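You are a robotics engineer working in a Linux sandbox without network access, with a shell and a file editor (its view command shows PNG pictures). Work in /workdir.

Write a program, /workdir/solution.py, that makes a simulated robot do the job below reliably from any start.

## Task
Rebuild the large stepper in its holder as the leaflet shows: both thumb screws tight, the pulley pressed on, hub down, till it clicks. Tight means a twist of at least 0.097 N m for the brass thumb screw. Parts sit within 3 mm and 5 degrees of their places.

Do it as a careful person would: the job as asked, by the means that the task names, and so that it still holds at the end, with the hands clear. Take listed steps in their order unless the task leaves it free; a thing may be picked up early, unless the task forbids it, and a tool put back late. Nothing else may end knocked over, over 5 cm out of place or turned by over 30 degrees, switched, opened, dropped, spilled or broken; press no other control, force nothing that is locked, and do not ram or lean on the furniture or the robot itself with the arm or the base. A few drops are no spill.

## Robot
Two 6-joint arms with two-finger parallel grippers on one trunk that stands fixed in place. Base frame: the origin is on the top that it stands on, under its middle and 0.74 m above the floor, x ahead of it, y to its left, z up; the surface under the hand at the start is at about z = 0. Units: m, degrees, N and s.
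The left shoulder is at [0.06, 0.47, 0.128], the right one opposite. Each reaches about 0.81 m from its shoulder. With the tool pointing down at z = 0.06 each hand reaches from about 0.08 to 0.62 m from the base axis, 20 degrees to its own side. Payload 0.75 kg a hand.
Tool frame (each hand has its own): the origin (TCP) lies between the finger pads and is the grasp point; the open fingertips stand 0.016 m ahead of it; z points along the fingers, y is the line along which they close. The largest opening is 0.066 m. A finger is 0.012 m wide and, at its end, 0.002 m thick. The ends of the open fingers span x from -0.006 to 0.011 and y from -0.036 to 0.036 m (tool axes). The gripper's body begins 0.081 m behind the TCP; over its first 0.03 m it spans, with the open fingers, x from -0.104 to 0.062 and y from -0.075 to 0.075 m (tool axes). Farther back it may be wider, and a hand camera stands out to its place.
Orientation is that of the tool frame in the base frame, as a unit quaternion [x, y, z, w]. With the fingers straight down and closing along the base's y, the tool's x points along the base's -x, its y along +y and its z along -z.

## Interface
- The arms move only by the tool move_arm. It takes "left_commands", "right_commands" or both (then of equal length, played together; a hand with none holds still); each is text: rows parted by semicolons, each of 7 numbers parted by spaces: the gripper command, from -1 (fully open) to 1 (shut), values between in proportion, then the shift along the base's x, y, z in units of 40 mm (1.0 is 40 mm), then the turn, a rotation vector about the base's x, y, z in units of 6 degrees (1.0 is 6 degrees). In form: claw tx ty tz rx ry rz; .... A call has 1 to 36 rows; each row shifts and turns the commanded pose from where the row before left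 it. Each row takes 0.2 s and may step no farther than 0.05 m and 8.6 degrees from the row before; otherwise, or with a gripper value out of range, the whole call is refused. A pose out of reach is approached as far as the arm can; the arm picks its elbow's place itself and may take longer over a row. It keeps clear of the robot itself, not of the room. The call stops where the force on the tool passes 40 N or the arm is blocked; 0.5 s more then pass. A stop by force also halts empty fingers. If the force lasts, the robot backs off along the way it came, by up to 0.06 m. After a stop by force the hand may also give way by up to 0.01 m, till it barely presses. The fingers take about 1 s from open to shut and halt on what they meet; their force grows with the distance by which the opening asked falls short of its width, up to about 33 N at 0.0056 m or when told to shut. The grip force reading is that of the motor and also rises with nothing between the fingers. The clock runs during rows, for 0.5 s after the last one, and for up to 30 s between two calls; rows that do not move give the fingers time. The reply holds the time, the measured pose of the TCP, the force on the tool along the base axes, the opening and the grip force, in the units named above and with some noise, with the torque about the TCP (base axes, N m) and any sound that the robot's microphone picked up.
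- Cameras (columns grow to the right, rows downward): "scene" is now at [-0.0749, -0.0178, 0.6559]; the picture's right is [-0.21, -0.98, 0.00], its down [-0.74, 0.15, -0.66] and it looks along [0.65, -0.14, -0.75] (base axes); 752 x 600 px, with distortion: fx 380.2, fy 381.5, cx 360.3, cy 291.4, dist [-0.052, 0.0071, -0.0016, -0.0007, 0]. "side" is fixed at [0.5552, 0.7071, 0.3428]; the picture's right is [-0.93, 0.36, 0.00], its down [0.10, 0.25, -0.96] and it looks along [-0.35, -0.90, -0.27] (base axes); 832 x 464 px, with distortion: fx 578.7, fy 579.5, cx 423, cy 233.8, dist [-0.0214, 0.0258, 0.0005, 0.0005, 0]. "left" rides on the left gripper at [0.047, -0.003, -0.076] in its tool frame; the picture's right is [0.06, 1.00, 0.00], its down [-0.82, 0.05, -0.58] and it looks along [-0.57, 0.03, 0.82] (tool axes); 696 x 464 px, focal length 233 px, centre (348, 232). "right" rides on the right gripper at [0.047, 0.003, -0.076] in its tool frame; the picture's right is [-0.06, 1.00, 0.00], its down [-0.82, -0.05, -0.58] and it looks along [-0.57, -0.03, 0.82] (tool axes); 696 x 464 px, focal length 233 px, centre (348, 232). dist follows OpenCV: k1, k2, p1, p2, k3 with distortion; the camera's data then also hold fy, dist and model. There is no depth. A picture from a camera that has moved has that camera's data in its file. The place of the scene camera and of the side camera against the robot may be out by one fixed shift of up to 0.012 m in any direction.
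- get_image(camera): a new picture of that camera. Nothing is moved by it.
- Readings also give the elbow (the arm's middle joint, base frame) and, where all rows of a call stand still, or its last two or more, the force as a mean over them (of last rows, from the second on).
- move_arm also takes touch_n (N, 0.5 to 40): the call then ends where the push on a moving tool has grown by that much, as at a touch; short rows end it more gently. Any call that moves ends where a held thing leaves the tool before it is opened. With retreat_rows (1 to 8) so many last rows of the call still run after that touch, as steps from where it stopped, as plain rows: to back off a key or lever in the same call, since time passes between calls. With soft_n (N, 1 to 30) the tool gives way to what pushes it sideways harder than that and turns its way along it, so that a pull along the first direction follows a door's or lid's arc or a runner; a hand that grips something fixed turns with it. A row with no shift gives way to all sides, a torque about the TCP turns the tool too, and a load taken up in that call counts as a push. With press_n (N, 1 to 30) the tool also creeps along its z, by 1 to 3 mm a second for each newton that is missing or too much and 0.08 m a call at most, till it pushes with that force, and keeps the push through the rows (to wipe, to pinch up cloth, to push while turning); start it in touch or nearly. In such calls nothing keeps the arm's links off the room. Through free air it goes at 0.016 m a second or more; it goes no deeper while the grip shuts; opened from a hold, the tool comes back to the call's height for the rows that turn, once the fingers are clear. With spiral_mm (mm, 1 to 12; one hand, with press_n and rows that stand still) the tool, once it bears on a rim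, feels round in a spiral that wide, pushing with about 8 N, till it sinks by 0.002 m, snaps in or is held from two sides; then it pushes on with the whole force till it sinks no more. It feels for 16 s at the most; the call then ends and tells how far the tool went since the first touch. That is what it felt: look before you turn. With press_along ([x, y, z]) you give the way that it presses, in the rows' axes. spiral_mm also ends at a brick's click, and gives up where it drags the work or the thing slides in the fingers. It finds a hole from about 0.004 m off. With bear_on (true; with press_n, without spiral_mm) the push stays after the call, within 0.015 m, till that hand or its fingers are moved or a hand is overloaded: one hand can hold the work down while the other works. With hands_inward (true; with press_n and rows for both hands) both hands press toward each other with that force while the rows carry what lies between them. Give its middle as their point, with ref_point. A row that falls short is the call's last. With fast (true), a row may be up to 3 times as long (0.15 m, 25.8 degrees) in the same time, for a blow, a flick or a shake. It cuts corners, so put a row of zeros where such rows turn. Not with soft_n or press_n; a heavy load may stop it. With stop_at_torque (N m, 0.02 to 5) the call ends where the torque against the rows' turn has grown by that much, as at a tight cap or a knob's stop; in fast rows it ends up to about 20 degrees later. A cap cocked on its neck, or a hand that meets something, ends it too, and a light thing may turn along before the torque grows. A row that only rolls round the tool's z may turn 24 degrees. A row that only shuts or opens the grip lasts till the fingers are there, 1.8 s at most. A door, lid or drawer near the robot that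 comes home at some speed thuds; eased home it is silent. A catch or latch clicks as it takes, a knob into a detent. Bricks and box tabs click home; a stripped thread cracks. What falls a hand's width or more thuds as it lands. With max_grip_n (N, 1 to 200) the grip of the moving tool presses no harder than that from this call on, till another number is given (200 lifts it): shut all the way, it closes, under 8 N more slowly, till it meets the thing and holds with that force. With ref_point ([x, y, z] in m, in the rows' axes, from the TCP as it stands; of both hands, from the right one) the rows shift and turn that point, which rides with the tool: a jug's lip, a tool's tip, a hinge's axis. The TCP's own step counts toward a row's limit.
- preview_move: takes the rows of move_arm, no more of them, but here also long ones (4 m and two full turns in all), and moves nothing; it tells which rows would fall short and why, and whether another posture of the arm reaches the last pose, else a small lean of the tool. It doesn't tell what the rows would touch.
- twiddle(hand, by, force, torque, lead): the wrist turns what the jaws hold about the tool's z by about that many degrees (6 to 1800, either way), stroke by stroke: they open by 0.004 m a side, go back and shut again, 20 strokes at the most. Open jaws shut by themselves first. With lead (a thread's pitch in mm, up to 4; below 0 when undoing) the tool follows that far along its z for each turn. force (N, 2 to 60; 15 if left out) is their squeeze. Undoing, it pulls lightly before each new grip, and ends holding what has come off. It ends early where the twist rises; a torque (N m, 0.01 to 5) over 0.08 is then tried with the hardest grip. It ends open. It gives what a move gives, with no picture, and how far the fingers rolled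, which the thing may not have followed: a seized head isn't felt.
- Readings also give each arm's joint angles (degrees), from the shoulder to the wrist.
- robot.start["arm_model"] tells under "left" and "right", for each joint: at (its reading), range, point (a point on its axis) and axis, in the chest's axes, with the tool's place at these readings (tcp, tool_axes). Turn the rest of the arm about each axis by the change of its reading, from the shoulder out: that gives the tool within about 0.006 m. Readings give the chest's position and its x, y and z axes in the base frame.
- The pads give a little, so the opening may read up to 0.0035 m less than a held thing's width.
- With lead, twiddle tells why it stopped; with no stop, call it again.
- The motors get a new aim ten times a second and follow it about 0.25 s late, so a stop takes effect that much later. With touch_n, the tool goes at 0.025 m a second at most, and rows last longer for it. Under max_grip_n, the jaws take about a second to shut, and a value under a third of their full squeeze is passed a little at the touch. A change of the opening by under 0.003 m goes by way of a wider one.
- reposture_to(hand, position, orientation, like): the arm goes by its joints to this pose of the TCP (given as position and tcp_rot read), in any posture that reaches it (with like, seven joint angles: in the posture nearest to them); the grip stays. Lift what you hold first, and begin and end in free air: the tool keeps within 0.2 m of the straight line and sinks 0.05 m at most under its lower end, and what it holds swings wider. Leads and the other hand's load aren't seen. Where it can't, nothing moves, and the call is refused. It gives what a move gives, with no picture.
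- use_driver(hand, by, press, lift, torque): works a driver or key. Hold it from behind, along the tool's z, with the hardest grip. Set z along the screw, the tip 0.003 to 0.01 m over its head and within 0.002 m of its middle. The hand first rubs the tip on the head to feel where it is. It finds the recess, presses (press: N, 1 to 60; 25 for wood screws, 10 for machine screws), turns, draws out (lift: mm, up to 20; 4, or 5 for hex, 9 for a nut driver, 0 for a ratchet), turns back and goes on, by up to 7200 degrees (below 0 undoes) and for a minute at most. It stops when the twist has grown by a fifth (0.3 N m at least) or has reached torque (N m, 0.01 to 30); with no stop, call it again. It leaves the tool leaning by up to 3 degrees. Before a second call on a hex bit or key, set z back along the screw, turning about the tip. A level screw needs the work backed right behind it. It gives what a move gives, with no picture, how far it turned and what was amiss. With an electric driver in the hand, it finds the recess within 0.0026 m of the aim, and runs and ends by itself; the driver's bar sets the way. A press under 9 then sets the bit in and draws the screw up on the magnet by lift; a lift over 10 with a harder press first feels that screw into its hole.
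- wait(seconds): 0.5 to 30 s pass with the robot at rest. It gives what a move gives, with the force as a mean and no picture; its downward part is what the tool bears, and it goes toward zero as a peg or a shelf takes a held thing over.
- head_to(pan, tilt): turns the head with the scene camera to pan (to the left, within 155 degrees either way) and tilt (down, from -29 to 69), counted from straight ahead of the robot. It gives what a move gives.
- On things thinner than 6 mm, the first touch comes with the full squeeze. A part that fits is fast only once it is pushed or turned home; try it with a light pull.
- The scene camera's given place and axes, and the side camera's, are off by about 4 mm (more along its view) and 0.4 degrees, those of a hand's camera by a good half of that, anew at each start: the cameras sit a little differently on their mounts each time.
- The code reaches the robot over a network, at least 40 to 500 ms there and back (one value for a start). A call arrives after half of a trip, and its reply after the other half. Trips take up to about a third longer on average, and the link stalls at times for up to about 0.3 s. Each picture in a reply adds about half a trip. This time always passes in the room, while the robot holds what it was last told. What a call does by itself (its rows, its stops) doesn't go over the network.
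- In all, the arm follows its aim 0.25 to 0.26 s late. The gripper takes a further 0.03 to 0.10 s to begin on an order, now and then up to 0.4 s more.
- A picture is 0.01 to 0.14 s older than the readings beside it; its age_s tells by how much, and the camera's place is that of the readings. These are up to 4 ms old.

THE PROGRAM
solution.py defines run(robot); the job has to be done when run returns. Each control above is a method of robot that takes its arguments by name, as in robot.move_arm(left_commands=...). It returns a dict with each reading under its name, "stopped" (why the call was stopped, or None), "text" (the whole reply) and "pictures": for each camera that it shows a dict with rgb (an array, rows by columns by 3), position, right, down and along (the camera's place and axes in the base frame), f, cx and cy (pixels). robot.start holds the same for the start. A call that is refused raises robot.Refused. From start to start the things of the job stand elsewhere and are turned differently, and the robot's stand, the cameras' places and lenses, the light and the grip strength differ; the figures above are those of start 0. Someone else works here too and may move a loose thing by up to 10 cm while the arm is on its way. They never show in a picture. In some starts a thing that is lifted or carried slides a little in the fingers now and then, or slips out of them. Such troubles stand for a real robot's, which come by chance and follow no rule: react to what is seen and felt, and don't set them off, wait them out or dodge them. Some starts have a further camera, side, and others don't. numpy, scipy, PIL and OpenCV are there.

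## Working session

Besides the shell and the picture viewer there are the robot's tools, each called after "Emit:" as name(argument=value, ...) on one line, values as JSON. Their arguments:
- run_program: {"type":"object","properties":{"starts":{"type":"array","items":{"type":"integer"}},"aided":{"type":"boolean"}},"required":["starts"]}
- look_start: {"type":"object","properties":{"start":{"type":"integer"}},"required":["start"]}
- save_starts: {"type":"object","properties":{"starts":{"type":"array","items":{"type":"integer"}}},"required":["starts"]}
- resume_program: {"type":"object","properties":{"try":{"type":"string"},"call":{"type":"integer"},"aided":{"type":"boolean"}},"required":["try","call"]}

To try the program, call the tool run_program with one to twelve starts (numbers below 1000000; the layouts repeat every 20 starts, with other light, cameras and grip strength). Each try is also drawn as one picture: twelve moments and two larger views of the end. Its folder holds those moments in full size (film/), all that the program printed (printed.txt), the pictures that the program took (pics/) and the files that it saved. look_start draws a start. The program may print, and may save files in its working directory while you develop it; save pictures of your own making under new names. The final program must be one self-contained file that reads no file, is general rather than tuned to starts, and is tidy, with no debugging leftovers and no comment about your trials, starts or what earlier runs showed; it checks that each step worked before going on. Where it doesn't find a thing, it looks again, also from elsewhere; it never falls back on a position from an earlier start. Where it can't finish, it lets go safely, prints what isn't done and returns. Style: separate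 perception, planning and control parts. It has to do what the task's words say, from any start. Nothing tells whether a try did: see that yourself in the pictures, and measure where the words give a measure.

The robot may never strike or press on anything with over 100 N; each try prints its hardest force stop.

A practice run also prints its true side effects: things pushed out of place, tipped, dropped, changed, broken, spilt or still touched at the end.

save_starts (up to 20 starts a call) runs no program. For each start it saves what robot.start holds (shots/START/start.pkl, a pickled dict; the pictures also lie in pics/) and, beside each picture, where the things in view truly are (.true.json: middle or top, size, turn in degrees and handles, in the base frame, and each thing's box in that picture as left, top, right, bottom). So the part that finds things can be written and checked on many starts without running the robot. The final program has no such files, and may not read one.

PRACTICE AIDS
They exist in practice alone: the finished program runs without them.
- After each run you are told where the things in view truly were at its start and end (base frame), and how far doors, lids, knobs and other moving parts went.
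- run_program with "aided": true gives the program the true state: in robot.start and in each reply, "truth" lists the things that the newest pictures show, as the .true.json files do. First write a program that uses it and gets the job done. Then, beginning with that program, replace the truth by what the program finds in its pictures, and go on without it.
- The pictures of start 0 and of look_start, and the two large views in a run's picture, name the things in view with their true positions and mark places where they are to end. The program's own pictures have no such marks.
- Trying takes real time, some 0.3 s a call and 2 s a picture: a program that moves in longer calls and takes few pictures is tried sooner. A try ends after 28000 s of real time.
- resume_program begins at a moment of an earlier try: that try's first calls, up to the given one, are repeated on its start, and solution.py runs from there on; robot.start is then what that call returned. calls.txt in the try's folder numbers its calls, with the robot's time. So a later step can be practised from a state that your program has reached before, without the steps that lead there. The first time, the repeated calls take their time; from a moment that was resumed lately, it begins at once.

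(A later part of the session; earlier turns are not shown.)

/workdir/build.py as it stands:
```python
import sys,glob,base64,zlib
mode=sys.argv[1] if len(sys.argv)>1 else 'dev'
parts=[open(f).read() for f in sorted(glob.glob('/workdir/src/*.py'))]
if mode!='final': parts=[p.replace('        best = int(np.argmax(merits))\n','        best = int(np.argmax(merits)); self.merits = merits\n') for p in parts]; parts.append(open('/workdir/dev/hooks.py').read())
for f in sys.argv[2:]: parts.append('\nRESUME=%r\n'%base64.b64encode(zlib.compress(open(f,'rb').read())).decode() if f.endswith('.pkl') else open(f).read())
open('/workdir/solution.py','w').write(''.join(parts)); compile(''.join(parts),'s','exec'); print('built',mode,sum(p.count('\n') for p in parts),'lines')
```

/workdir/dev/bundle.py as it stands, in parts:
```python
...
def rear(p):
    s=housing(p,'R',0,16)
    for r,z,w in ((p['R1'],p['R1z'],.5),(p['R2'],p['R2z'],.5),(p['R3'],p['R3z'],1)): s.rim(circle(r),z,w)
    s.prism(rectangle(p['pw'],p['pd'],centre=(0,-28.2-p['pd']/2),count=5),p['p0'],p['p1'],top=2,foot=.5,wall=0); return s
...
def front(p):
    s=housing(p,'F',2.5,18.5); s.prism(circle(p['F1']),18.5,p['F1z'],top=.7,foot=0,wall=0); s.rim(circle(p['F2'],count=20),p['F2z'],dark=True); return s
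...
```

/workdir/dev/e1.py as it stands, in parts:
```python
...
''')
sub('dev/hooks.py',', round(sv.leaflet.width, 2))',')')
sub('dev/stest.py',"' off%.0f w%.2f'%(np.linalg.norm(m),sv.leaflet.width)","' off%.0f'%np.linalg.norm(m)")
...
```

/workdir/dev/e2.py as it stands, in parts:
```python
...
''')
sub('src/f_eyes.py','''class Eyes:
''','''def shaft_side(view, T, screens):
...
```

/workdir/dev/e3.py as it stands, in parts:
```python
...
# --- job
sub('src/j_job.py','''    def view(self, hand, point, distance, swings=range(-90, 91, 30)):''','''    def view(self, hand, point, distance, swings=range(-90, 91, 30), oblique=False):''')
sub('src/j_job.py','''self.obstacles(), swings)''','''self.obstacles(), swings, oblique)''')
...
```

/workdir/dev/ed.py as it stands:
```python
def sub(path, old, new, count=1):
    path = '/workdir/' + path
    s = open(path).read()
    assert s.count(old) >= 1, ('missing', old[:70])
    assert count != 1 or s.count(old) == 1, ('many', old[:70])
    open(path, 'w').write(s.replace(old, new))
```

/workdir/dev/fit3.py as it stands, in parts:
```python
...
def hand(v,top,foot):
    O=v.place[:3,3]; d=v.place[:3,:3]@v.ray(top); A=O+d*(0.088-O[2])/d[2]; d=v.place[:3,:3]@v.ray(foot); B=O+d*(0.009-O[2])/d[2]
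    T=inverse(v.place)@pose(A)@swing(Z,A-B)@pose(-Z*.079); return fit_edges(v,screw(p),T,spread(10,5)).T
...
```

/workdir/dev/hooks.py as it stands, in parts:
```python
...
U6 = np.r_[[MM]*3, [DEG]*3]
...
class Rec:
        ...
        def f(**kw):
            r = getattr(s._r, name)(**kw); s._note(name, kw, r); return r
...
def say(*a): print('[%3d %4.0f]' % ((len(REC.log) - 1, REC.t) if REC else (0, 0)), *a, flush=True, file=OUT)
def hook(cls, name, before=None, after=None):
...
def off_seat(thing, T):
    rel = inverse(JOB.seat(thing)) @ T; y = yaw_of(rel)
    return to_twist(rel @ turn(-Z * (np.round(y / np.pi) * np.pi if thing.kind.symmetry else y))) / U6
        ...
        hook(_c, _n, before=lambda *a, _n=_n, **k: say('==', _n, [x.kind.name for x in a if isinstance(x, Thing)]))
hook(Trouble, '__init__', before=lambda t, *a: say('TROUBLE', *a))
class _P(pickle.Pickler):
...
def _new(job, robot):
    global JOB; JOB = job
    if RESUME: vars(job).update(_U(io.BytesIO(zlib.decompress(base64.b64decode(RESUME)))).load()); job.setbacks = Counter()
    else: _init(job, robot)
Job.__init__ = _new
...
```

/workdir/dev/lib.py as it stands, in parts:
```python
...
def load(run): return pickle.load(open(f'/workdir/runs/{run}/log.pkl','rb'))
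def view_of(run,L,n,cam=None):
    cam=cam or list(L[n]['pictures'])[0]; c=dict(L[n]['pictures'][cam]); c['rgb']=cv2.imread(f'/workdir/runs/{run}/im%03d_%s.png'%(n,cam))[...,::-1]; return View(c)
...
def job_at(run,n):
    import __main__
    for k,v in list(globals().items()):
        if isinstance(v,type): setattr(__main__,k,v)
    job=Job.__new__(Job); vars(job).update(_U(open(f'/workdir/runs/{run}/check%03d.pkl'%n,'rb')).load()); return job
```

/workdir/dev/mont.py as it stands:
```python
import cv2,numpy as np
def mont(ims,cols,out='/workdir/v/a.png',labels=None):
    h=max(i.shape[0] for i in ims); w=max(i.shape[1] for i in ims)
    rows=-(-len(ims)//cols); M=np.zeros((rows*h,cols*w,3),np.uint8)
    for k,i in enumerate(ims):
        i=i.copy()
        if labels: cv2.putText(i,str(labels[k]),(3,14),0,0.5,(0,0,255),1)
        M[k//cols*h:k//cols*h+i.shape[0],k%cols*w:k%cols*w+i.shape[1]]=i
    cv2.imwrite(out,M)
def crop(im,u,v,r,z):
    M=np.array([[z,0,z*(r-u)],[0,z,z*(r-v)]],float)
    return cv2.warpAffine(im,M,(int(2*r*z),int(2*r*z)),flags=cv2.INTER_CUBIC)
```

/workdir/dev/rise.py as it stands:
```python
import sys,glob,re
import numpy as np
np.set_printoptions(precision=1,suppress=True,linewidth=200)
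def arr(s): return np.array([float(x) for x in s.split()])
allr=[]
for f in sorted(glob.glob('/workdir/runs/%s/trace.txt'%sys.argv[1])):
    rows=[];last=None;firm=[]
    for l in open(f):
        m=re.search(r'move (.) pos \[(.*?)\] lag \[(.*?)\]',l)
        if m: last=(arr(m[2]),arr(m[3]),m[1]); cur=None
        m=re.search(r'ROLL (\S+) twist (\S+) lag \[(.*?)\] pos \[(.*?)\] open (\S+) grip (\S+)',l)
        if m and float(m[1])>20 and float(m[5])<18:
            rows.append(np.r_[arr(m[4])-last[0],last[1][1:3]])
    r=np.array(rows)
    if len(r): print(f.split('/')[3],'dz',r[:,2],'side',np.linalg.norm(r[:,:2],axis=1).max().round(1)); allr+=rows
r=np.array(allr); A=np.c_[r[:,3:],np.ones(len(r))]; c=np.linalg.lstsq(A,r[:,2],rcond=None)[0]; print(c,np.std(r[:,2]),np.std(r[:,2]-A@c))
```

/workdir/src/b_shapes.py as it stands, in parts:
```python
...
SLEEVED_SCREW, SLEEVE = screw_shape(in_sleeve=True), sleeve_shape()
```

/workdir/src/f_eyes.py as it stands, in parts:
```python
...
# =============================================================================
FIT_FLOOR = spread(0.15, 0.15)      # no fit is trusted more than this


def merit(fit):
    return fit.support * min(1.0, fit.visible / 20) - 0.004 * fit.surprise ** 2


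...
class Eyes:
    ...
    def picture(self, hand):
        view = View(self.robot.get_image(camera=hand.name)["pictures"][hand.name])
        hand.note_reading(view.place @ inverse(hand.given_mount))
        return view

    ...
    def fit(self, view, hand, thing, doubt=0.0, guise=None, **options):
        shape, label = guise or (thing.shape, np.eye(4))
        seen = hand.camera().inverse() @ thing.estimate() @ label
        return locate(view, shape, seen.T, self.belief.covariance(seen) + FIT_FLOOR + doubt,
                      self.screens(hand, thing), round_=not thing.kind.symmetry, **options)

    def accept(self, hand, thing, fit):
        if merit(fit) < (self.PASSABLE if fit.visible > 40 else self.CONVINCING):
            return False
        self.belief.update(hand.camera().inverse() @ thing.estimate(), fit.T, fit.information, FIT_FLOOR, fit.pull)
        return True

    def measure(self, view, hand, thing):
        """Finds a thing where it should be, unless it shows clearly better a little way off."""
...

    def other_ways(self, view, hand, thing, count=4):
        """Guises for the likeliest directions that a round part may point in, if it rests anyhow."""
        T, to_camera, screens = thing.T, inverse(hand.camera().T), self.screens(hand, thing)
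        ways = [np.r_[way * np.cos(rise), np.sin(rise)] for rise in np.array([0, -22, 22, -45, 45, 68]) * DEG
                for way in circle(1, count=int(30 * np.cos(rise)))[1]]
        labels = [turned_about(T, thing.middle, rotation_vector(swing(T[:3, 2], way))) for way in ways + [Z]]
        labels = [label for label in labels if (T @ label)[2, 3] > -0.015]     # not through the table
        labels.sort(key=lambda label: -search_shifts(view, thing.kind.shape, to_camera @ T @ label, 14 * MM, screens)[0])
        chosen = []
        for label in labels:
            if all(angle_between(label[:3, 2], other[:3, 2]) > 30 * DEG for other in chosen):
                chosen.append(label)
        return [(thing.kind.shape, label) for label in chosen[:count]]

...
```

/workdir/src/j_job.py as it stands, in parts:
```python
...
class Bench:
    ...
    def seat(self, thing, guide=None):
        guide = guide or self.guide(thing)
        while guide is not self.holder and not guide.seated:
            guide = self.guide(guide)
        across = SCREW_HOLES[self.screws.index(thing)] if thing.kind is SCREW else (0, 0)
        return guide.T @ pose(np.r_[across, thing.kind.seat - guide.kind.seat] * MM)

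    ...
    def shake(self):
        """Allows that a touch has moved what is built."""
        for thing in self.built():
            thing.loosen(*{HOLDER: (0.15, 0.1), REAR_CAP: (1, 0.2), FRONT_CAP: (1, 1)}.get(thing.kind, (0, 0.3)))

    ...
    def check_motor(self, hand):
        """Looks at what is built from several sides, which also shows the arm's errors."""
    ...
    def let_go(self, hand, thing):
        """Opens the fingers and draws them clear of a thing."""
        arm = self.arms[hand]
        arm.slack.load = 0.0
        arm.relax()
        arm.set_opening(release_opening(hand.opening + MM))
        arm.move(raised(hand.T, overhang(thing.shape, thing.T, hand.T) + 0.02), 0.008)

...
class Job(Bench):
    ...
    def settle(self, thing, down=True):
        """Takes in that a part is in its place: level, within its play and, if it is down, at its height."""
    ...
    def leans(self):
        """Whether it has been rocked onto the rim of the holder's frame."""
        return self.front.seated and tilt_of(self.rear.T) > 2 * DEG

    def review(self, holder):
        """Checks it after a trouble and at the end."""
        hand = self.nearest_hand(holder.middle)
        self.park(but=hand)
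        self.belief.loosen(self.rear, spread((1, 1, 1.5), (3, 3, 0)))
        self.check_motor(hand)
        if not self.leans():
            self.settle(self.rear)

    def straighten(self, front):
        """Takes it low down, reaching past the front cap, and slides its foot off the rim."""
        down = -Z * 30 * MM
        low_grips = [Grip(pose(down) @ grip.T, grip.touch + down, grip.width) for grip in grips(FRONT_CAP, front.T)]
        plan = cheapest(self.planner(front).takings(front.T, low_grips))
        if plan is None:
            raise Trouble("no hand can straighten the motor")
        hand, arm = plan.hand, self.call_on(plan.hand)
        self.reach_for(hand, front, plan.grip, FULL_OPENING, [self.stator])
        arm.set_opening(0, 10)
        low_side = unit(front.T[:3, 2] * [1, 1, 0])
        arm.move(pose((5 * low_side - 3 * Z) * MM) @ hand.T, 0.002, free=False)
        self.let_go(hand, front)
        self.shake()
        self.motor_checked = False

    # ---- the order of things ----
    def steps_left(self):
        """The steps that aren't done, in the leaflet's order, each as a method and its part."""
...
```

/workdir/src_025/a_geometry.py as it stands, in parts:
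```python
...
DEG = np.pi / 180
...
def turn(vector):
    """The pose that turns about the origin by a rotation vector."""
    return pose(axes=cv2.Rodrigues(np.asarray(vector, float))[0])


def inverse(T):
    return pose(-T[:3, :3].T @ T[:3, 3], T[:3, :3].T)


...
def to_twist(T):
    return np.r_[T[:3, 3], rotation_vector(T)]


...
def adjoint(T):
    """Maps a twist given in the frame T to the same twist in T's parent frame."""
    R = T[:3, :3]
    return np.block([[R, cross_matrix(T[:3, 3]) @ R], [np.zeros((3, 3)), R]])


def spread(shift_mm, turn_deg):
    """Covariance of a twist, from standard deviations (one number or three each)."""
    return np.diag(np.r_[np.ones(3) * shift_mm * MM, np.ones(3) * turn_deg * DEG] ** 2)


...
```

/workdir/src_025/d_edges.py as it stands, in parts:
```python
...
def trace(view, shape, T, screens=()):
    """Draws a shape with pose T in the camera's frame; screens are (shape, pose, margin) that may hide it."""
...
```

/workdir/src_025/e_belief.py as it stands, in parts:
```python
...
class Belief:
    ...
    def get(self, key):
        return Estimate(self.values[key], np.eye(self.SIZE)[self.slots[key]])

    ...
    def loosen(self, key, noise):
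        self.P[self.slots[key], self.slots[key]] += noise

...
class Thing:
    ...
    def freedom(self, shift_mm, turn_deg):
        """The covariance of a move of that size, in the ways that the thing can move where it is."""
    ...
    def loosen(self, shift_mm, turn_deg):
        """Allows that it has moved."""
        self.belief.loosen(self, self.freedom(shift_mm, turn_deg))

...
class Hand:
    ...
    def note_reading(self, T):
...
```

```bash
cd /workdir && f=runs/026_start608/trace.txt; sed -n 370,500p $f | grep -v "miss \|^.\{11\} move" | cut -c1-150
```

```text
[272  770]    r thumb screw   sup 0.87 vis  22 sur 0.7 ok  d[-0.1 -0.   0.2 -0.  -0.  -0. ] seat[-0.2 -0.3  0.2  0.4  0.1  0. ]
[272  770]    r thumb screw   sup 0.78 vis  35 sur 0.4 ok  d[-0.1 -0.   0.1 -0.  -0.   0. ] seat[-0.2 -0.1  0.1  0.4  0.2 -0. ]
[272  770]    r front end cap sup 0.85 vis  86 sur 1.4 ok  d[0.3 0.1 0.1 0.  0.2 0. ] seat[0.1 0.4 0.2 0.1 0.1 0.1]
[272  770]    r rotor         sup 0.71 vis  25 sur 0.4 ok  d[-0.  0.  0. -0. -0. -0.] seat[-0.   0.1 -0.2  0.2  0.2  0. ]
[272  770]    r stator        sup 0.94 vis  18 sur 0.6 ok  d[-0.1  0.1  0.   0.  -0.   0. ] seat[-0.1  0.  -0.1  0.  -0.1 -0.5]
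[272  770]    r holder        sup 0.78 vis  33 sur 0.5 ok  d[ 0.1 -0.1  0.1  0.1  0.  -0. ]
[274  771]    r pulley        sup 0.88 vis  77 sur 0.2 ok  d[ 0.  0. -0. -0. -0.  0.] seat[-1.4  1.6 22.2  0.6 -0.3  0. ]
[274  771]    r thumb screw   sup 0.83 vis  27 sur 0.5 ok  d[-0.1  0.1 -0.1 -0.   0.1 -0. ] seat[-0.2 -0.1 -0.   0.4  0.2 -0. ]
[274  771]    r thumb screw   sup 0.78 vis  33 sur 0.2 ok  d[ 0. -0. -0.  0.  0. -0.] seat[-0.2 -0.1  0.1  0.4  0.2 -0. ]
[274  771]    r front end cap sup 0.85 vis  89 sur 0.9 ok  d[ 0.2  0.1 -0.   0.   0.1  0. ] seat[0.  0.4 0.  0.1 0.  0.1]
[274  771]    r rotor         sup 0.71 vis  28 sur 0.3 ok  d[-0.   0.1 -0.  -0.  -0.  -0. ] seat[-0.   0.1 -0.2  0.2  0.2  0. ]
[274  771]    r stator        sup 0.93 vis  16 sur 0.4 ok  d[-0.1  0.   0.  -0.  -0.   0. ] seat[-0.1 -0.  -0.1 -0.  -0.1 -0.5]
[274  771]    r holder        sup 0.76 vis  35 sur 0.5 ok  d[ 0.2 -0.   0.   0.  -0.  -0.1]
[276  773]    r pulley        sup 0.87 vis  77 sur 0.2 ok  d[ 0.  0. -0. -0. -0.  0.] seat[-1.9 -0.  11.8  0.2  0.4 -0. ]
[276  773]    r thumb screw   sup 0.85 vis  15 sur 0.2 ok  d[ 0.  -0.2  0.  -0.   0.   0.1] seat[-0.1 -0.4  0.1  0.4  0.1 -0. ]
[276  773]    r thumb screw   sup 0.85 vis  38 sur 0.4 ok  d[-0.1 -0.2 -0.1 -0.   0.1 -0.1] seat[-0.2 -0.3  0.1  0.4  0.3 -0. ]
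[276  773]    r front end cap sup 0.83 vis  86 sur 1.1 ok  d[0.3 0.  0.  0.  0.1 0.1] seat[0.1 0.3 0.1 0.1 0.1 0.1]
[276  773]    r rotor         sup 0.73 vis  19 sur 0.3 ok  d[ 0.  0. -0. -0.  0.  0.] seat[ 0.   0.1 -0.2  0.2  0.2 -0. ]
[276  773]    r stator        sup 0.91 vis  18 sur 0.6 ok  d[ 0.   0.   0.  -0.  -0.1  0.1] seat[ 0.  -0.  -0.  -0.  -0.2 -0.4]
[276  773]    r holder        sup 0.81 vis  30 sur 0.8 ok  d[ 0.  -0.1 -0.   0.1  0.  -0.2]
[276  773] LOWER pulley to [-0.   0.  11.8] got [-2.1  0.1 11.8  0.2  0.4 -0. ]
[276  773] == press_home ['pulley']
[277  776] TEXT ['heard: snap']
[278  776]    r pulley        sup 0.87 vis  73 sur 1.4 ok  d[-0.  -0.1  0.1 -0.6  0.2 -0. ] seat[-3.5  0.3 -1.4  0.2  0.1 -0. ]
[278  776]    r thumb screw   sup 0.86 vis  43 sur 0.9 ok  d[-0.4 -0.2 -0.1 -0.  -0.   0.1] seat[-0.6 -0.4  0.1  0.4  0.2 -0. ]
[278  776]    r front end cap sup 0.81 vis  53 sur 0.8 ok  d[ 0.2  0.  -0.1 -0.   0.  -0.1] seat[ 0.1  0.3 -0.   0.  -0.   0. ]
[278  776]    r stator        sup 0.88 vis  24 sur 1.5 ok  d[ 0.2  0.   0.1  0.  -0.3 -0. ] seat[ 0.2 -0.   0.  -0.  -0.4 -0.4]
[278  776]    r rear end cap  sup 0.88 vis  14 sur 0.6 ok  d[-0.1 -0.   0.  -0.  -0.  -0.4] seat[-0.9  0.   0.  -0.1 -0.1 -0.8]
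[278  776]    r holder        sup 0.78 vis  28 sur 0.5 ok  d[-0.  -0.1  0.   0.   0.  -0.1]
[278  776] LOWER pulley to [ 0.1  0.  -5. ] got [-3.3  0.5 -1.3  0.2  0.3 -0. ]
[278  776] == let_go ['pulley']
[282  780]    r pulley        sup 0.83 vis  82 sur 1.6 ok  d[-0.6 -1.2 -0.4  0.9  0.3  0. ] seat[-2.   0.3 -1.7 -0.2  1.1  0. ]
[282  780]    r thumb screw   sup 0.91 vis  36 sur 1.0 ok  d[-0.6  0.5  0.2 -0.   0.  -0.7] seat[-0.8  0.3  0.2  0.4  0.1  0. ]
[282  780]    r thumb screw   sup 0.76 vis  34 sur 0.6 ok  d[-0.4  0.3 -0.   0.   0.1  0.4] seat[-0.6  0.2  0.1  0.4  0.3  0. ]
[282  780]    r front end cap sup 0.81 vis  66 sur 1.2 ok  d[0.2 0.1 0.1 0.1 0.2 0.3] seat[0.1 0.4 0.2 0.1 0.2 0.1]
[282  780]    r holder        sup 0.81 vis  32 sur 0.5 ok  d[-0.1  0.1  0.   0.   0.1  0.1]
[282  780] SETTLE pulley [-2.3  0.1 -1.8 -0.2  1.   0. ]
[282  780] == review ['holder']
[283  785] == check_motor []
[285  789]    l holder        sup 0.82 vis  90 sur 1.4 ok  d[ 0.2 -0.2 -1.1 -0.1 -0.2  0.1]
[285  789]    l rear end cap  sup 0.79 vis  21 sur 1.8 ok  d[-1.1 -0.9 -0.1  2.3 -2.7 -0.2] seat[-2.1 -0.8 -0.1  2.3 -2.8 -0.9]
[285  789]    l stator        sup 0.82 vis  19 sur 1.7 ok  d[ 0.  -0.1  0.   0.1 -3.3  0.1] seat[ 0.  -0.1 -0.1  0.1 -3.3  0.1]
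[285  789]    l front end cap sup 0.34 vis  75 sur 1.4 BAD d[-0.1  0.5  1.8 -0.4 -0.   0.1] seat[-0.1  0.7  1.9 -0.3 -0.1 -0.1]
[285  789]    l thumb screw   sup 0.38 vis  23 sur 1.2 BAD d[ 0.  -0.2 -1.  -0.4 -0.3  0.1] seat[-0.2 -0.3 -0.8  0.1 -0.1  0. ]
[285  789]    l thumb screw   sup 0.33 vis  27 sur 0.6 BAD d[ 0.   0.  -0.2  0.5 -0.   0. ] seat[-0.1 -0.2 -0.1  0.9  0.1  0. ]
[285  789]    l pulley        sup 0.37 vis  45 sur 0.9 BAD d[-0.1 -0.5 -0.8  0.4 -0.2  0. ] seat[-0.2 -0.5 -0.9  0.4 -0.2  0. ]
[287  793]    l holder        sup 0.83 vis  81 sur 0.6 ok  d[-0.2  0.5  0.1  0.2  0.   0.1]
[287  793]    l rear end cap  sup 0.57 vis  24 sur 3.6 BAD d[ 1.2  0.8 -0.1  0.4 -0.4  0.7] seat[ 0.1 -0.   0.1  2.7 -6.4 -0.3]
[287  793]    l stator        sup 0.73 vis  30 sur 3.7 ok  d[ 0.2 -1.8 -2.1  0.8 -0.1 -0.1] seat[ 0.2 -1.9 -2.2  0.8 -0.2  0. ]
[287  793]    l front end cap sup 0.41 vis  88 sur 2.5 BAD d[-0.8 -0.4  1.   0.3 -0.4 -0.4] seat[-0.7 -0.1  1.   0.3 -0.4 -0.6]
[287  793]    l thumb screw   sup 0.37 vis  26 sur 0.8 BAD d[-0.2  0.1  0.4 -0.1 -0.1  0.3] seat[-0.4 -0.   0.6  0.3  0.1  0. ]
[287  793]    l thumb screw   sup 0.38 vis  28 sur 1.2 BAD d[ 0.1 -0.1 -0.6  0.3 -0.2  0.3] seat[ 0.  -0.3 -0.4  0.7 -0.1  0. ]
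[287  793]    l pulley        sup 0.43 vis  66 sur 2.0 BAD d[ 0.5 -0.5 -0.3  0.4  0.4 -0.1] seat[ 0.5 -0.5 -0.3  0.4  0.4  0. ]
[289  797]    l holder        sup 0.74 vis  95 sur 0.6 ok  d[-0.  -0.  -0.5  0.   0.1 -0.1]
[289  797]    l rear end cap  sup 0.58 vis  27 sur 2.6 BAD d[ 0.   1.1 -0.2  0.3 -0.  -0.3] seat[-0.7 -0.2 -1.7  3.2 -6.1 -1.2]
[289  797]    l stator        sup 0.90 vis   7 sur 1.0 BAD d[ 0.5  0.  -0.1 -0.  -0.2  0. ] seat[ 0.5 -0.9 -0.2 -0.  -0.2  0. ]
[289  797]    l front end cap sup 0.44 vis  73 sur 3.2 BAD d[-0.5 -1.2  1.4  0.8 -0.3  0.7] seat[-0.5 -0.9  1.4  0.8 -0.3  0.5]
[289  797]    l thumb screw   sup 0.35 vis  26 sur 1.3 BAD d[ 0.2 -0.1  0.8  0.   0.4 -0.3] seat[ 0.  -0.3  1.   0.4  0.6  0. ]
[289  797]    l thumb screw   sup 0.47 vis  20 sur 0.4 BAD d[-0.   0.  -0.3  0.  -0.2 -0.1] seat[-0.1 -0.2 -0.2  0.4 -0.  -0. ]
[289  797]    l pulley        sup 0.40 vis  63 sur 1.5 BAD d[-0.5 -0.7 -0.2  0.4 -0.2  0. ] seat[-0.5 -0.7 -0.2  0.4 -0.2 -0. ]
[289  797] == doubt ['pulley']
[289  797] == doubt ['thumb screw']
[289  797] == doubt ['thumb screw']
[289  797] == doubt ['front end cap']
[289  797] == doubt ['rotor']
[289  797] TROUBLE the pulley has left its place
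[289  797] == recover []
[290  800] == doubt ['pulley']
[292  804] HEAD 0 leaflet (array([0.52, 0.11]), -4) places 160 clutter 3
[292  804] == shift ['front end cap']
[292  804] == check_motor []
[294  810]    l holder        sup 0.77 vis  95 sur 1.5 ok  d[ 0.2 -0.7 -1.3 -0.1 -0.2 -0.1]
[294  810]    l rear end cap  sup 0.74 vis  16 sur 0.7 ok  d[-0.3  0.   0.1  0.   0.1 -0.1] seat[-1.1 -1.3 -1.4  2.9 -6.  -1. ]
[294  810]    l stator        sup 0.74 vis  10 sur 0.4 BAD d[-0.1 -0.   0.   0.   0.  -0.1] seat[-0.1 -0.9 -0.1 -0.  -0.  -0. ]
[296  814]    l holder        sup 0.83 vis  77 sur 0.7 ok  d[-0.4  0.4  0.2  0.1  0.1  0.2]
[296  814]    l rear end cap  sup 0.51 vis  19 sur 0.5 BAD d[ 0.1  0.2 -0.1  0.1 -0.   0.1] seat[-0.9 -1.1 -1.4  3.  -6.  -0.9]
[296  814]    l stator        sup 0.85 vis  10 sur 1.3 BAD d[ 0.1 -0.5 -0.3 -0.1 -0.  -0.1] seat[ 0.1 -1.4 -0.4 -0.1 -0.1 -0. ]
[298  817]    l holder        sup 0.88 vis  58 sur 0.5 ok  d[-0.1  0.1 -0.1  0.1  0.1 -0.1]
[298  817] == doubt ['stator']
[298  817] TROUBLE the stator has left its place
[298  817] == recover []
[301  824] HEAD 0 leaflet (array([0.52, 0.11]), -4) places 160 clutter 3
[301  824] == shift ['rotor']
[301  824] == check_motor []
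[303  830]    l holder        sup 0.84 vis  76 sur 1.0 ok  d[ 0.3 -0.1 -0.8 -0.  -0.1 -0.2]
[305  834]    l holder        sup 0.81 vis  71 sur 1.1 ok  d[-0.6  0.4  0.3  0.2 -0.   0.3]
[305  834]    l rear end cap  sup 0.51 vis  17 sur 0.9 BAD d[ 0.2  0.3  0.   0.1 -0.   0.1] seat[-0.8 -1.  -1.4  3.  -6.  -0.9]
[307  837]    l holder        sup 0.84 vis  62 sur 0.6 ok  d[-0.1  0.  -0.2  0.   0.  -0.2]
[307  837] == doubt ['rear end cap']
[307  837] TROUBLE the rear end cap has left its place
[307  837] == recover []
```

```bash
cd /workdir/dev && python - <<'E'
from ed import sub
sub('src/j_job.py','''        self.belief.loosen(self.rear, spread((1, 1, 1.5), (3, 3, 0)))
        self.check_motor(hand)
        if not self.leans():
            self.settle(self.rear)
''','''        if self.view(hand, self.front.middle, 0.11) and self.eyes.rocked(hand, holder, self.rear, self.front) and not self.leans():
            self.settle(self.rear)
        self.check_motor(hand)
''')
sub('src/j_job.py','''        self.let_go(hand, front)
        self.shake()
        self.motor_checked = False
''','''        self.let_go(hand, front)
        self.belief.loosen(self.rear, ROCKING)
        self.settle(self.rear)
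        self.shake()
        self.motor_checked = False
''')
sub('src/f_eyes.py','''FIT_FLOOR = spread(0.15, 0.15)      # no fit is trusted more than this
''','''FIT_FLOOR = spread(0.15, 0.15)      # no fit is trusted more than this
ROCKING = spread((1, 1, 1.5), (3, 3, 0))    # how the whole motor can move in its holder
''')
sub('src/f_eyes.py','''    def other_ways(self''','''    def rocked(self, hand, holder, foot, top):
        """One picture. Takes in that the stack of parts has been rocked on its foot, if its top shows clearly better so."""
        view = self.picture(hand)
        if not self.measure(view, hand, holder):
            return False
        lever = adjoint(inverse(top.T) @ foot.T)
        still, moved = (self.fit(view, hand, top, top.freedom(1, 2) + doubt) for doubt in (0.0, lever @ ROCKING @ lever.T))
        if merit(moved) < max(merit(still) + 0.1, 0.7):
            return False
        self.belief.loosen(foot, ROCKING)
        return self.accept(hand, top, moved)

    def other_ways(self''')
sub('dev/hooks.py',"hook(Trouble,","hook(Eyes, 'rocked', after=lambda r, eyes, hand, holder, foot, top: say('ROCKED', r, np.round(off_seat(foot, foot.T), 1)))\nhook(Trouble,")
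sub('dev/hooks.py',"job.setbacks = Counter()\n","job.setbacks = Counter(); [setattr(t, 'shape', SLEEVED_SCREW if len(t.shape.skin) > len(t.kind.shape.skin) else t.kind.shape) for t in job.things]\n")
E
cat > /tmp/a.py <<'E'
import sys; sys.path.insert(0,'/workdir/dev')
from lib import *
def test(run,c,n):
    L,D=load(run); job=job_at(run,c)
    for t in job.things: t.shape=t.kind.shape
    cam=list(L[n]['pictures'])[0]; hand=job.hands[cam=='right']; v=view_of(run,L,n); hand.opening=0.066
    def pic(h): h.note_reading(v.place@inverse(h.given_mount)); return v
    job.eyes.picture=pic; ms=[]; f=job.eyes.fit
    def g(*a,**k): r=f(*a,**k); ms.append(round(float(merit(r)),2)); return r
    job.eyes.fit=g
    print(run,n,job.eyes.rocked(hand,job.holder,job.rear,job.front),ms,to_twist(inverse(job.seat(job.rear))@job.rear.T)/U6)
for n in (292,294,296): test('025_start608',290,n)
import os,re
for d in sorted(glob.glob('/workdir/runs/025_*')):
    run=os.path.basename(d); t=open(d+'/trace.txt').read(); c=int(re.findall(r'\[\s*(\d+).*== finish',t)[-1]); L,_=load(run)
    n=next(k for k in range(c+1,len(L)) if L[k]['pictures']); test(run,c,n)
E
python /tmp/a.py
```

```text
025_start608 292 True [0.81, 0.54, 0.8] [ 0.    0.01  2.13 -0.15 -3.3  -0.16]
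025_start608 294 True [0.76, 0.63, 0.77] [ 0.07 -0.56  1.48 -0.61 -3.33 -0.17]
025_start608 296 False [0.84, 0.43, 0.7] [-0.6  -0.02 -0.04 -0.07 -0.07 -0.14]
025_start600 493 False [0.87, 0.84, 0.87] [ 0.33 -0.57  0.1  -0.14 -0.09 -0.72]
025_start601 447 False [0.81, 0.86, 0.87] [ 1.21 -0.47  0.01 -0.11 -0.02 -0.47]
025_start602 430 False [0.87, 0.83, 0.84] [ 0.53  0.28 -0.16  0.03  0.04 -0.58]
025_start603 456 False [0.81, 0.86, 0.89] [-0.33 -0.14  0.1   0.02  0.08 -0.47]
025_start604 473 False [0.88, 0.89, 0.9] [-0.58 -0.32  0.1  -0.04  0.16 -0.59]
025_start605 492 False [0.87, 0.79, 0.81] [ 0.74 -0.15  0.07 -0.02 -0.21  0.11]
025_start606 463 False [0.84, 0.84, 0.83] [-0.45 -0.4   0.01 -0.04 -0.   -0.82]
025_start607 489 False [0.85, 0.82, 0.87] [-0.22  0.27 -0.03 -0.18 -0.04 -0.68]
025_start608 653 False [0.83, 0.78, 0.87] [ 0.13 -0.8   0.41 -0.3  -0.57 -0.54]
025_start609 460 False [0.84, 0.83, 0.84] [ 0.28  0.12 -0.03 -0.04 -0.11 -0.71]
025_start610 512 False [0.81, 0.78, 0.78] [-0.07 -0.48  0.15 -0.06  0.05 -1.2 ]
025_start611 487 False [0.84, 0.83, 0.83] [ 0.07 -0.21  0.1   0.03 -0.09 -0.36]
```

```bash
cd /workdir/dev && python - <<'E'
from ed import sub
sub('src/f_eyes.py','max(merit(still) + 0.1, 0.7)','max(merit(still) + 0.12, 0.65)')
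E
cd .. && python build.py dev runs/025_start608/check290.pkl
```

```text
built dev 2525 lines
```

Emit:
resume_program(try="025_start608", call=290)

```text
start 608: the program ran to its end; ended at 790 s after 278 calls; force stops 0; side effects: none; picture: runs/027_start608/film.png
truly, at the start (base frame, m): motor holder middle [0.392, 0.042, 0.009], turned -86.0 degrees; rear end cap middle [0.228, 0.01, 0.009], turned -179.0 degrees; wound stator middle [0.421, 0.256, 0.029], turned -114.0 degrees; toothed rotor middle [0.324, -0.257, 0.043], turned 86.0 degrees; front end cap middle [0.473, -0.285, 0.01], turned 56.0 degrees; brass thumb screw middle [0.42, -0.182, 0.049], turned -90.0 degrees; brass thumb screw middle [0.36, -0.182, 0.049], turned -90.0 degrees; blue belt pulley middle [0.449, -0.099, 0.018], turned -133.0 degrees; large stepper parts board middle [0.34, 0.225, 0.005], turned -82.0 degrees; large stepper parts board middle [0.355, -0.13, 0.022], turned -90.0 degrees; large stepper leaflet middle [0.619, 0.091, 0.133], turned -94.0 degrees
truly, at the end (base frame, m): motor holder middle [0.392, 0.042, 0.009], turned -86.0 degrees; rear end cap middle [0.389, 0.042, 0.021], turned -87.0 degrees; wound stator middle [0.392, 0.042, 0.048], turned -86.0 degrees; toothed rotor middle [0.392, 0.042, 0.064], turned 148.0 degrees; front end cap middle [0.393, 0.042, 0.076], turned -86.0 degrees; brass thumb screw middle [0.369, 0.062, 0.061], turned -89.0 degrees; brass thumb screw middle [0.415, 0.022, 0.061], turned -144.0 degrees; blue belt pulley middle [0.392, 0.042, 0.097], turned -130.0 degrees; large stepper parts board middle [0.34, 0.225, 0.005], turned -82.0 degrees; large stepper parts board middle [0.355, -0.13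, 0.022], turned -90.0 degrees; orange t-shirt middle [0.353, 0.593, 0.048], its own corners (two of the hem, then the upper outer ends) [[0.447, 0.601, 0.008], [0.342, 0.573, 0.006], [0.433, 0.722, 0.016], [0.422, 0.533, 0.005]], the middle of its top edge [0.242, 0.625, 0.009], 12% lying open; large stepper leaflet middle [0.619, 0.091, 0.133], turned -94.0 degrees; white laundry basket middle [0.455, 0.615, 0.043], turned -90.0 degrees; green t-shirt middle [0.561, 0.621, 0.05], its own corners (two of the hem, then the upper outer ends) [[0.463, 0.664, 0.006], [0.495, 0.646, 0.005], [0.464, 0.581, 0.034], [0.465, 0.596, 0.008]], the middle of its top edge [0.62, 0.6, 0.082], 13% lying open
END left 0 twists [0.11, 0.104] calls 279 robot 790 s real 689 s cpu 12 s
```

```bash
cd /workdir && f=runs/027_start608/trace.txt; grep -v "miss " $f | head -44 | cut -c1-170; grep "FIRM\|ROCKED\|LOWER\|SETTLE" $f | cut -c1-200; cd dev; python rise.py '02[67]_*'
```

```text
[  0  458] == review ['holder']
[  1  462]  move l pos [387.6  46.  183.5] lag [-0.63 -0.98 -0.55  0.24 -0.45 -0.07] F [-6.6  8.5 -3.2] open 65.5
[  2  462]    l holder        sup 0.85 vis 101 sur 1.1 ok  d[ 1.1 -0.1 -0.8  0.  -0.2  0.1]
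[  2  462]    l front end cap sup 0.73 vis  88 sur 1.9 ok  d[-2.3 -0.   2.   0.3 -3.5 -0.2] seat[-2.3  0.2  2.1  0.3 -3.5 -0.3]
[  2  462] ROCKED True [ 0.3  0.2  1.9  0.2 -3.6 -0.1]
[  2  462] == check_motor []
[  3  466]  move l pos [385.   51.4 206.5] lag [-0.   -2.3  -0.13  0.05 -0.44  0.2 ] F [ 6.6 -7.7  1. ] open 65.5
[  4  466]    l holder        sup 0.83 vis  96 sur 1.3 ok  d[ 0.5 -0.2 -1.1 -0.1 -0.1 -0.1]
[  4  466]    l rear end cap  sup 0.90 vis  10 sur 1.8 BAD d[ 1.5  0.1 -0.1  0.  -1.  -0.1] seat[ 1.8  0.3  1.9  0.3 -4.5 -0.3]
[  4  466]    l stator        sup 0.88 vis  21 sur 0.9 ok  d[-0.2 -0.1  0.1 -0.   0.5 -0.5] seat[-0.2 -0.2 -0.  -0.   0.5 -0.3]
[  4  466]    l rotor         sup 0.75 vis  20 sur 1.3 ok  d[ 0.   0.  -0.3 -0.4 -0.3 -0.1] seat[ 0.1  0.1 -0.5 -0.1 -0.   0. ]
[  4  466]    l front end cap sup 0.88 vis 104 sur 0.9 ok  d[-0.   0.1  0.4 -0.1 -0.1 -0.2] seat[ 0.1  0.3  0.5 -0.  -0.1  0.2]
[  4  466]    l thumb screw   sup 0.88 vis  19 sur 0.6 ok  d[ 0.1  0.   0.5  0.  -0.  -0. ] seat[-0.2 -0.   0.3  0.4  0.3  0. ]
[  4  466]    l thumb screw   sup 0.77 vis  27 sur 1.2 ok  d[-0.2 -0.   0.   0.2 -0.3 -0. ] seat[-0.2 -0.1  4.9  0.2 -0.3 -0. ]
[  4  466] == straighten ['front end cap']
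[  5  468]  move l pos [388.   44.3 129. ] lag [-0.07 -0.52  0.2  -0.12 -0.62  0.14] F [ 1.6 -1.8  3.2] open 65.5
[  6  468]    l front end cap sup 0.79 vis 106 sur 1.8 ok  d[ 0.1 -0.3  0.8 -0.2 -0.6  0. ] seat[ 0.2 -0.1  0.9 -0.2 -0.6  0.3]
[  6  468]    l stator        sup 0.83 vis  16 sur 1.6 ok  d[ 0.6  0.1 -0.1  0.1 -0.3 -0.3] seat[ 0.6  0.1 -0.2  0.1 -0.3 -0.6]
[  7  470]  move l pos [388.4  42.7 110.7] lag [-0.23 -0.97  0.46 -0.2  -0.58  0.16] F [ 2.5 -2.6  2. ] open 65.5
[  8  470]    l front end cap sup 0.82 vis 105 sur 1.0 ok  d[-0.   0.1  0.2 -0.  -0.3 -0.1] seat[ 0.   0.4  0.3  0.1 -0.3  0.4]
[  8  470]    l stator        sup 0.88 vis  19 sur 1.4 ok  d[ 0.4  0.  -0.   0.1 -0.1  0.2] seat[ 0.4 -0.  -0.1  0.1 -0.2 -0.2]
[  9  473]  move l pos [387.8  43.   64.1] lag [-0.18 -0.76  0.54 -0.34 -0.86  0.35] F [ 0.2 -1.3  3.2] open 65.5
[ 10  473]    l front end cap sup 0.66 vis 113 sur 1.4 ok  d[ 0.5 -0.3  0.3 -0.3  0.3 -0.1] seat[ 0.5 -0.1  0.4 -0.2  0.3  0.1]
[ 10  473]    l stator        sup 0.90 vis  36 sur 2.1 ok  d[ 0.4  0.1 -0.2  0.  -0.2 -0.3] seat[ 0.5  0.1 -0.3  0.  -0.3 -0.6]
[ 12  476]  move l pos [387.4  44.2  62.3] lag [ 0.27 -2.33  0.95 -0.13 -0.65  0.49] F [  7.9 -10.4  -2.9] open 56.4
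[ 12  476] == let_go ['front end cap']
[ 13  477]  move l pos [387.3  44.2  62.3] lag [-0.19 -1.33 -0.35 -0.2  -0.21 -0.01] F [-2.9  3.5 -4.8] open 56.4
[ 15  482]  move l pos [387.1  44.6 126.3] lag [-0.2  -2.29 -0.63 -0.22 -0.32 -0.27] F [ 0.   0.4 -4.1] open 66.0
[ 15  482] SETTLE rear end cap [ 0.6 -0.1  2.4 -0.3 -3.9 -0.4]
[ 15  482] == review ['holder']
[ 16  485]  move l pos [386.7  42.4 188.4] lag [-0.51 -0.98 -0.08  0.02 -0.66 -0.53] F [-6.8 10.4 -3.9] open 66.0
[ 17  485]    l holder        sup 0.79 vis  98 sur 1.3 ok  d[-0.   0.2 -1.1  0.   0.2  0.1]
[ 17  485] ROCKED False [ 0.2 -0.   0.  -0.  -0.  -0.4]
[ 17  485] == check_motor []
[ 18  488]  move l pos [386.2  51.5 203.4] lag [ 0.1  -0.88 -0.29 -0.37 -0.57  0.45] F [-8.4  8.3 -3.6] open 66.0
[ 19  488]    l holder        sup 0.80 vis  87 sur 1.1 ok  d[ 0.3 -0.3 -0.8 -0.1 -0.2 -0. ]
[ 19  488]    l rear end cap  sup 0.91 vis  28 sur 0.9 ok  d[-0.3  0.3 -0.  -0.  -0.1  0.4] seat[-0.   0.3 -0.  -0.  -0.1 -0. ]
[ 19  488]    l stator        sup 0.91 vis  29 sur 1.1 ok  d[-0.  -0.1  0.   0.   0.2  0.5] seat[ 0.  -0.1 -0.   0.   0.1 -0.1]
[ 19  488]    l rotor         sup 0.74 vis  21 sur 0.8 ok  d[ 0.   0.2  0.1 -0.1  0.1  0. ] seat[ 0.   0.2 -0.2  0.1  0.3 -0. ]
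[ 19  488]    l front end cap sup 0.84 vis 103 sur 1.2 ok  d[ 0.2 -0.  -0.2 -0.   0.2  0.1] seat[ 0.2  0.2 -0.1  0.   0.2  0.4]
[ 19  488]    l thumb screw   sup 0.88 vis  18 sur 0.2 ok  d[ 0.  -0.   0.1  0.  -0.  -0. ] seat[-0.3 -0.1  0.4  0.4  0.3  0. ]
[ 19  488]    l thumb screw   sup 0.88 vis  29 sur 1.2 ok  d[ 0.2 -0.2  0.3  0.1  0.2  0.2] seat[ 0.1 -0.2  5.2  0.2  0.1 -0. ]
[ 19  488] == tighten ['thumb screw']
[ 20  491]  move l pos [411.2  17.3 136.9] lag [-0.4  -1.4   0.38  0.02 -0.65 -0.32] F [-8.8 12.7 -3.5] open 24.7
[  2  462] ROCKED True [ 0.3  0.2  1.9  0.2 -3.6 -0.1]
[ 15  482] SETTLE rear end cap [ 0.6 -0.1  2.4 -0.3 -3.9 -0.4]
[ 17  485] ROCKED False [ 0.2 -0.   0.  -0.  -0.  -0.4]
[ 39  507] FIRM [0.09, 0.07, 0.07, 0.06, 0.08, 0.09, 0.11, 0.1, 0.08] free 0.101 height 0.4 tilt 4
[ 62  529] FIRM [0.05, 0.07, 0.09, 0.1, 0.07, 0.05, 0.04, 0.06, 0.08, 0.12] free 0.101 height 0.0 tilt 4
[ 83  546] FIRM [0.07, 0.07, 0.08, 0.1, 0.1, 0.09, 0.06, 0.04, 0.05, 0.08, 0.12, 0.11, 0.08, 0.04] free 0.101 height 0.7 tilt 4
[ 97  558] FIRM [0.12, 0.12, 0.09, 0.05, 0.05, 0.06, 0.1] free 0.101 height 0.7 tilt 4
[207  702] FIRM [0.07, 0.1, 0.1, 0.1, 0.09, 0.08, 0.06, 0.04, 0.06, 0.09, 0.11, 0.11, 0.09, 0.05] free 0.109 height 1.3 tilt 0
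[228  720] FIRM [0.09, 0.11, 0.08, 0.06, 0.05, 0.08, 0.1, 0.11, 0.09, 0.08, 0.05, 0.06, 0.07, 0.1] free 0.109 height 0.9 tilt 0
[243  732] FIRM [0.05, 0.05, 0.07, 0.1, 0.11, 0.08, 0.06, 0.04] free 0.109 height 0.5 tilt 0
[264  765] LOWER pulley to [ 0.  -0.  11.8] got [-0.2  0.2 12.8 -0.4 -0.1  0. ]
[266  767] LOWER pulley to [-0.   0.1 -5. ] got [-1.   1.2  0.9 -0.1  0.2  0. ]
[268  769] LOWER pulley to [-0. -0. -9.] got [-0.8  1.1 -0.  -0.7 -0.  -0. ]
[272  774] SETTLE pulley [-0.3 -0.   0.1 -0.4 -0.6  0. ]
[275  782] ROCKED False [ 0.2 -0.4  0.1 -0.1  0.  -0.9]
026_start608 dz [-0.4 -0.7 -0.2 -0.9 -0.7 -0.1 -0.4] side 3.1
027_start608 dz [-0.9 -0.5 -0.6 -0.9 -0.8 -0.7 -0.3] side 2.0
[-1.4 -1.3 -2.8] 0.2568450656623583 0.24630637802514824
```

```bash
cd /workdir && for r in 026 027; do f=runs/${r}_start608/trace.txt; echo $r; grep "FIRM\|ROLL\|== tighten" $f | awk '/== tighten/{n++} n==1' | awk '/ROLL 5 /{for(i=1;i<=NF;i++) if($i=="twist") printf "%s ", $(i+1); next} {print substr($0,1,150)}'; done; cat dev/scr.py
```

```text
026
[  2  463] == tighten ['thumb screw']
0.163 0.140 0.157 0.098 0.180 0.224 [ 17  478] FIRM [0.05, 0.03, 0.04, 0.07] free 0.101 height -0.1 tilt 4
[ 19  482] ROLL -224 twist -0.078 lag [-0.09 -1.32 -0.15 -0.23 -0.09 -0.49] pos [409.5  22.1 129.8] open 24.7 grip 0.0 F [ 4.6 -5.4  1.6]
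0.133 0.150 0.209 0.207 0.158 [ 33  494] FIRM [0.06, 0.09, 0.09] free 0.101 height 2.3 tilt 4
0.227 0.181 0.142 0.151 0.211 0.198 0.225 0.220 0.167 0.153 0.147 [ 51  509] FIRM [0.08, 0.06, 0.07, 0.09, 0.11, 0.11, 0.1, 0.08, 0.05] free 0.101 height -0.4 tilt 4
0.237 0.195 0.164 0.230 0.171 0.106 0.180 0.232 0.204 0.102 0.167 0.141 0.130 0.235 0.164 0.115 [ 74  529] FIRM [0.1, 0.1, 0.09, 0.07, 0.05, 0.07, 0.1, 0.08, 0.06, 0.04, 0.04, 0.07, 0.08, 0.07] free 0.101 height -0.2 tilt 4
0.168 0.126 0.145 0.215 0.206 0.199 0.194 0.126 0.127 [ 90  543] FIRM [0.05, 0.06, 0.09, 0.11, 0.1, 0.07, 0.05] free 0.101 height 0.3 tilt 4
0.227 0.217 0.198 0.205 0.136 0.182 0.182 0.238 [105  556] FIRM [0.11, 0.11, 0.08, 0.07, 0.07, 0.1] free 0.101 height 0.2 tilt 4
027
[ 19  488] == tighten ['thumb screw']
0.203 0.177 0.184 0.154 0.175 0.156 0.201 0.227 0.196 0.185 0.176 [ 39  507] FIRM [0.09, 0.07, 0.07, 0.06, 0.08, 0.09, 0.11, 0.1, 0.08] free 0.101 height 0.4 tilt 4
[ 41  511] ROLL -247 twist -0.046 lag [-0.18 -0.89 -1.25  0.1   0.66 -0.9 ] pos [407.4  14.8 127.4] open 25.2 grip 0.0 F [ 4.  -5.6  1.7]
0.136 0.153 0.153 0.223 0.206 0.181 0.117 0.167 0.127 0.183 0.231 0.239 [ 62  529] FIRM [0.05, 0.07, 0.09, 0.1, 0.07, 0.05, 0.04, 0.06, 0.08, 0.12] free 0.101 height 0.0 tilt 4
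0.202 0.175 0.153 0.182 0.200 0.235 0.170 0.170 0.136 0.113 0.196 0.237 0.222 0.171 0.151 0.111 [ 83  546] FIRM [0.07, 0.07, 0.08, 0.1, 0.1, 0.09, 0.06, 0.04, 0.05, 0.08, 0.12, 0.11, 0.08, 0.04] free 0.101 height 0.7 tilt 4
0.205 0.256 0.213 0.191 0.174 0.102 0.164 0.229 0.217 [ 97  558] FIRM [0.12, 0.12, 0.09, 0.05, 0.05, 0.06, 0.1] free 0.101 height 0.7 tilt 4
from lib import *
run=sys.argv[1]; L,D=load(run); last=None; a=int(sys.argv[2]) if len(sys.argv)>2 else 0
for n,e in enumerate(L):
    if n<a: continue
    k=e['kw']
    for h in('left','right'):
        t=k.get(h+'_commands')
        if t:
            r=rows_of(t)
            if np.abs(r[:,1:4]).max()==0 and np.abs(r[:,4:]).max()>0 and r[0,0]>0: print(n,'   roll %.0f'%(np.linalg.norm(r[:,4:].sum(0))*6),'grip',e[h+'_grasp_force'],'tw',e[h+'_wrist_torque'][2],(e['stopped'] or '')[:20])
    if e['call']=='get_image' and e.get('truth'):
        s=[(t['name'][:9],t['centre'] if 'screw' in t['name'] else '',t['yaw']) for t in e['truth'] if t['name'] in('brass thumb screw','rear end cap','front end cap','wound stator','motor holder')]
        s=sorted(s,key=lambda x:(x[0],x[1][1] if x[1] else 0))
        if s!=last: print(n,s)
        last=s
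```

```bash
cd /workdir/dev && cat > past.py <<'E'
from lib import *
import re,os
for f in sorted(glob.glob('/workdir/runs/%s/trace.txt'%sys.argv[1])):
    run=f.split('/')[3]
    if not os.path.exists(f.replace('trace.txt','log.pkl')): continue
    T=open(f).read(); starts=[int(x) for x in re.findall(r'\[\s*(\d+)[^\n]*== tighten',T)]
    if not starts: continue
    L,D=load(run); firm={int(n):x for n,x in re.findall(r'\[\s*(\d+)[^\n]*FIRM (\[.*?\])',T)}
    seq=[{},{}]; grip=max(max(e.get('left_grasp_force',0),e.get('right_grasp_force',0)) for e in L[starts[0]:])
    for n,e in enumerate(L):
        if n<starts[0]-1 or e['call']!='get_image' or not e.get('truth'): continue
        h=[t for t in e['truth'] if t['name']=='motor holder']; s=[t for t in e['truth'] if 'screw' in t['name']]
        if h: H=h[0]
        for t in s:
            k=int((turn(-Z*H['yaw']*DEG)[:2,:2]@(np.array(t['centre'])-H['centre'])[:2])[0]>0); seq[k][n]=t['yaw']
    print(run,'grip',grip)
    for s in seq:
        ns=sorted(s); out=[]; tot=0; 
        for a,b in zip(ns,ns[1:]):
            d=(s[a]-s[b]+30)%360-30; tot+=d; fs=[max(eval(x)) for n,x in firm.items() if a<=n<b]
            if abs(d)>2 or fs: out.append('%d%s'%(tot,'(F%.2f)'%max(fs) if fs else ''))
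        print('    ',' '.join(out))
E
python past.py '024_*'
```

```text
024_start501 grip 33.8
     0(F0.17) 1(F0.20) 310 635 939 1260 1576 1896 2174 2200(F0.16) 2214(F0.21)
     318 635 958 1275 1592 1912 2183 2209(F0.17) 2221(F0.20) 2221(F0.16) 2221(F0.21)
024_start502 grip 26.7
     1(F0.12) 1(F0.12) 319 638 949 1268 1578 1897 2167 2190(F0.14) 2196(F0.15) 2200(F0.12)
     320 633 952 1269 1583 1901 2180 2201(F0.12) 2205(F0.12) 2204(F0.14) 2205(F0.15) 2205(F0.12)
024_start504 grip 25.7
     -1(F0.13) 0(F0.12) 0(F0.12) 304 623 933 1233 1550 1863 2180 2219(F0.11) 2224(F0.10) 2228(F0.12) 2229(F0.09) 2233(F0.14)
     304 630 934 1254 1562 1879 2175 2195(F0.13) 2199(F0.12) 2203(F0.12) 2202(F0.11) 2202(F0.10) 2203(F0.12) 2203(F0.09) 2203(F0.14)
024_start506 grip 21.7
     0(F0.16) 0(F0.12) 0(F0.12) 321 631 953 1266 1587 1904 2172 2187(F0.13) 2191(F0.11) 2195(F0.12)
     319 289 617 588 558 887 1113 1128(F0.16) 1130(F0.12) 1133(F0.12) 1132(F0.13) 1132(F0.11) 1133(F0.12)
024_start508 grip 33.6
     1(F0.24) 1(F0.21) 320 636 957 1276 1591 1911 2173 2203(F0.20) 2212(F0.16)
     325 648 961 1283 1608 1918 2201 2229(F0.24) 2234(F0.21) 2234(F0.20) 2235(F0.16)
024_start512 grip 33.8
     0(F0.19) 0(F0.19) 310 633 950 1269 1588 1902 2172 2199(F0.17) 2215(F0.21)
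     317 637 948 1270 1576 1897 2192 2223(F0.19) 2229(F0.19) 2229(F0.17) 2229(F0.21)
024_start513 grip 33.7
     1(F0.13) 1(F0.21) 313 636 943 1262 1573 1893 2168 2197(F0.17) 2209(F0.25)
     317 636 946 1262 1575 1892 2174 2191(F0.13) 2213(F0.21) 2212(F0.17) 2212(F0.25)
024_start516 grip 33.6
     0(F0.08) 0(F0.21) 319 636 949 1259 1578 1896 2171 2192(F0.16) 2208(F0.19)
     324 652 624 953 1282 1601 1814 1823(F0.08) 1848(F0.21) 1848(F0.16) 1848(F0.19)
```

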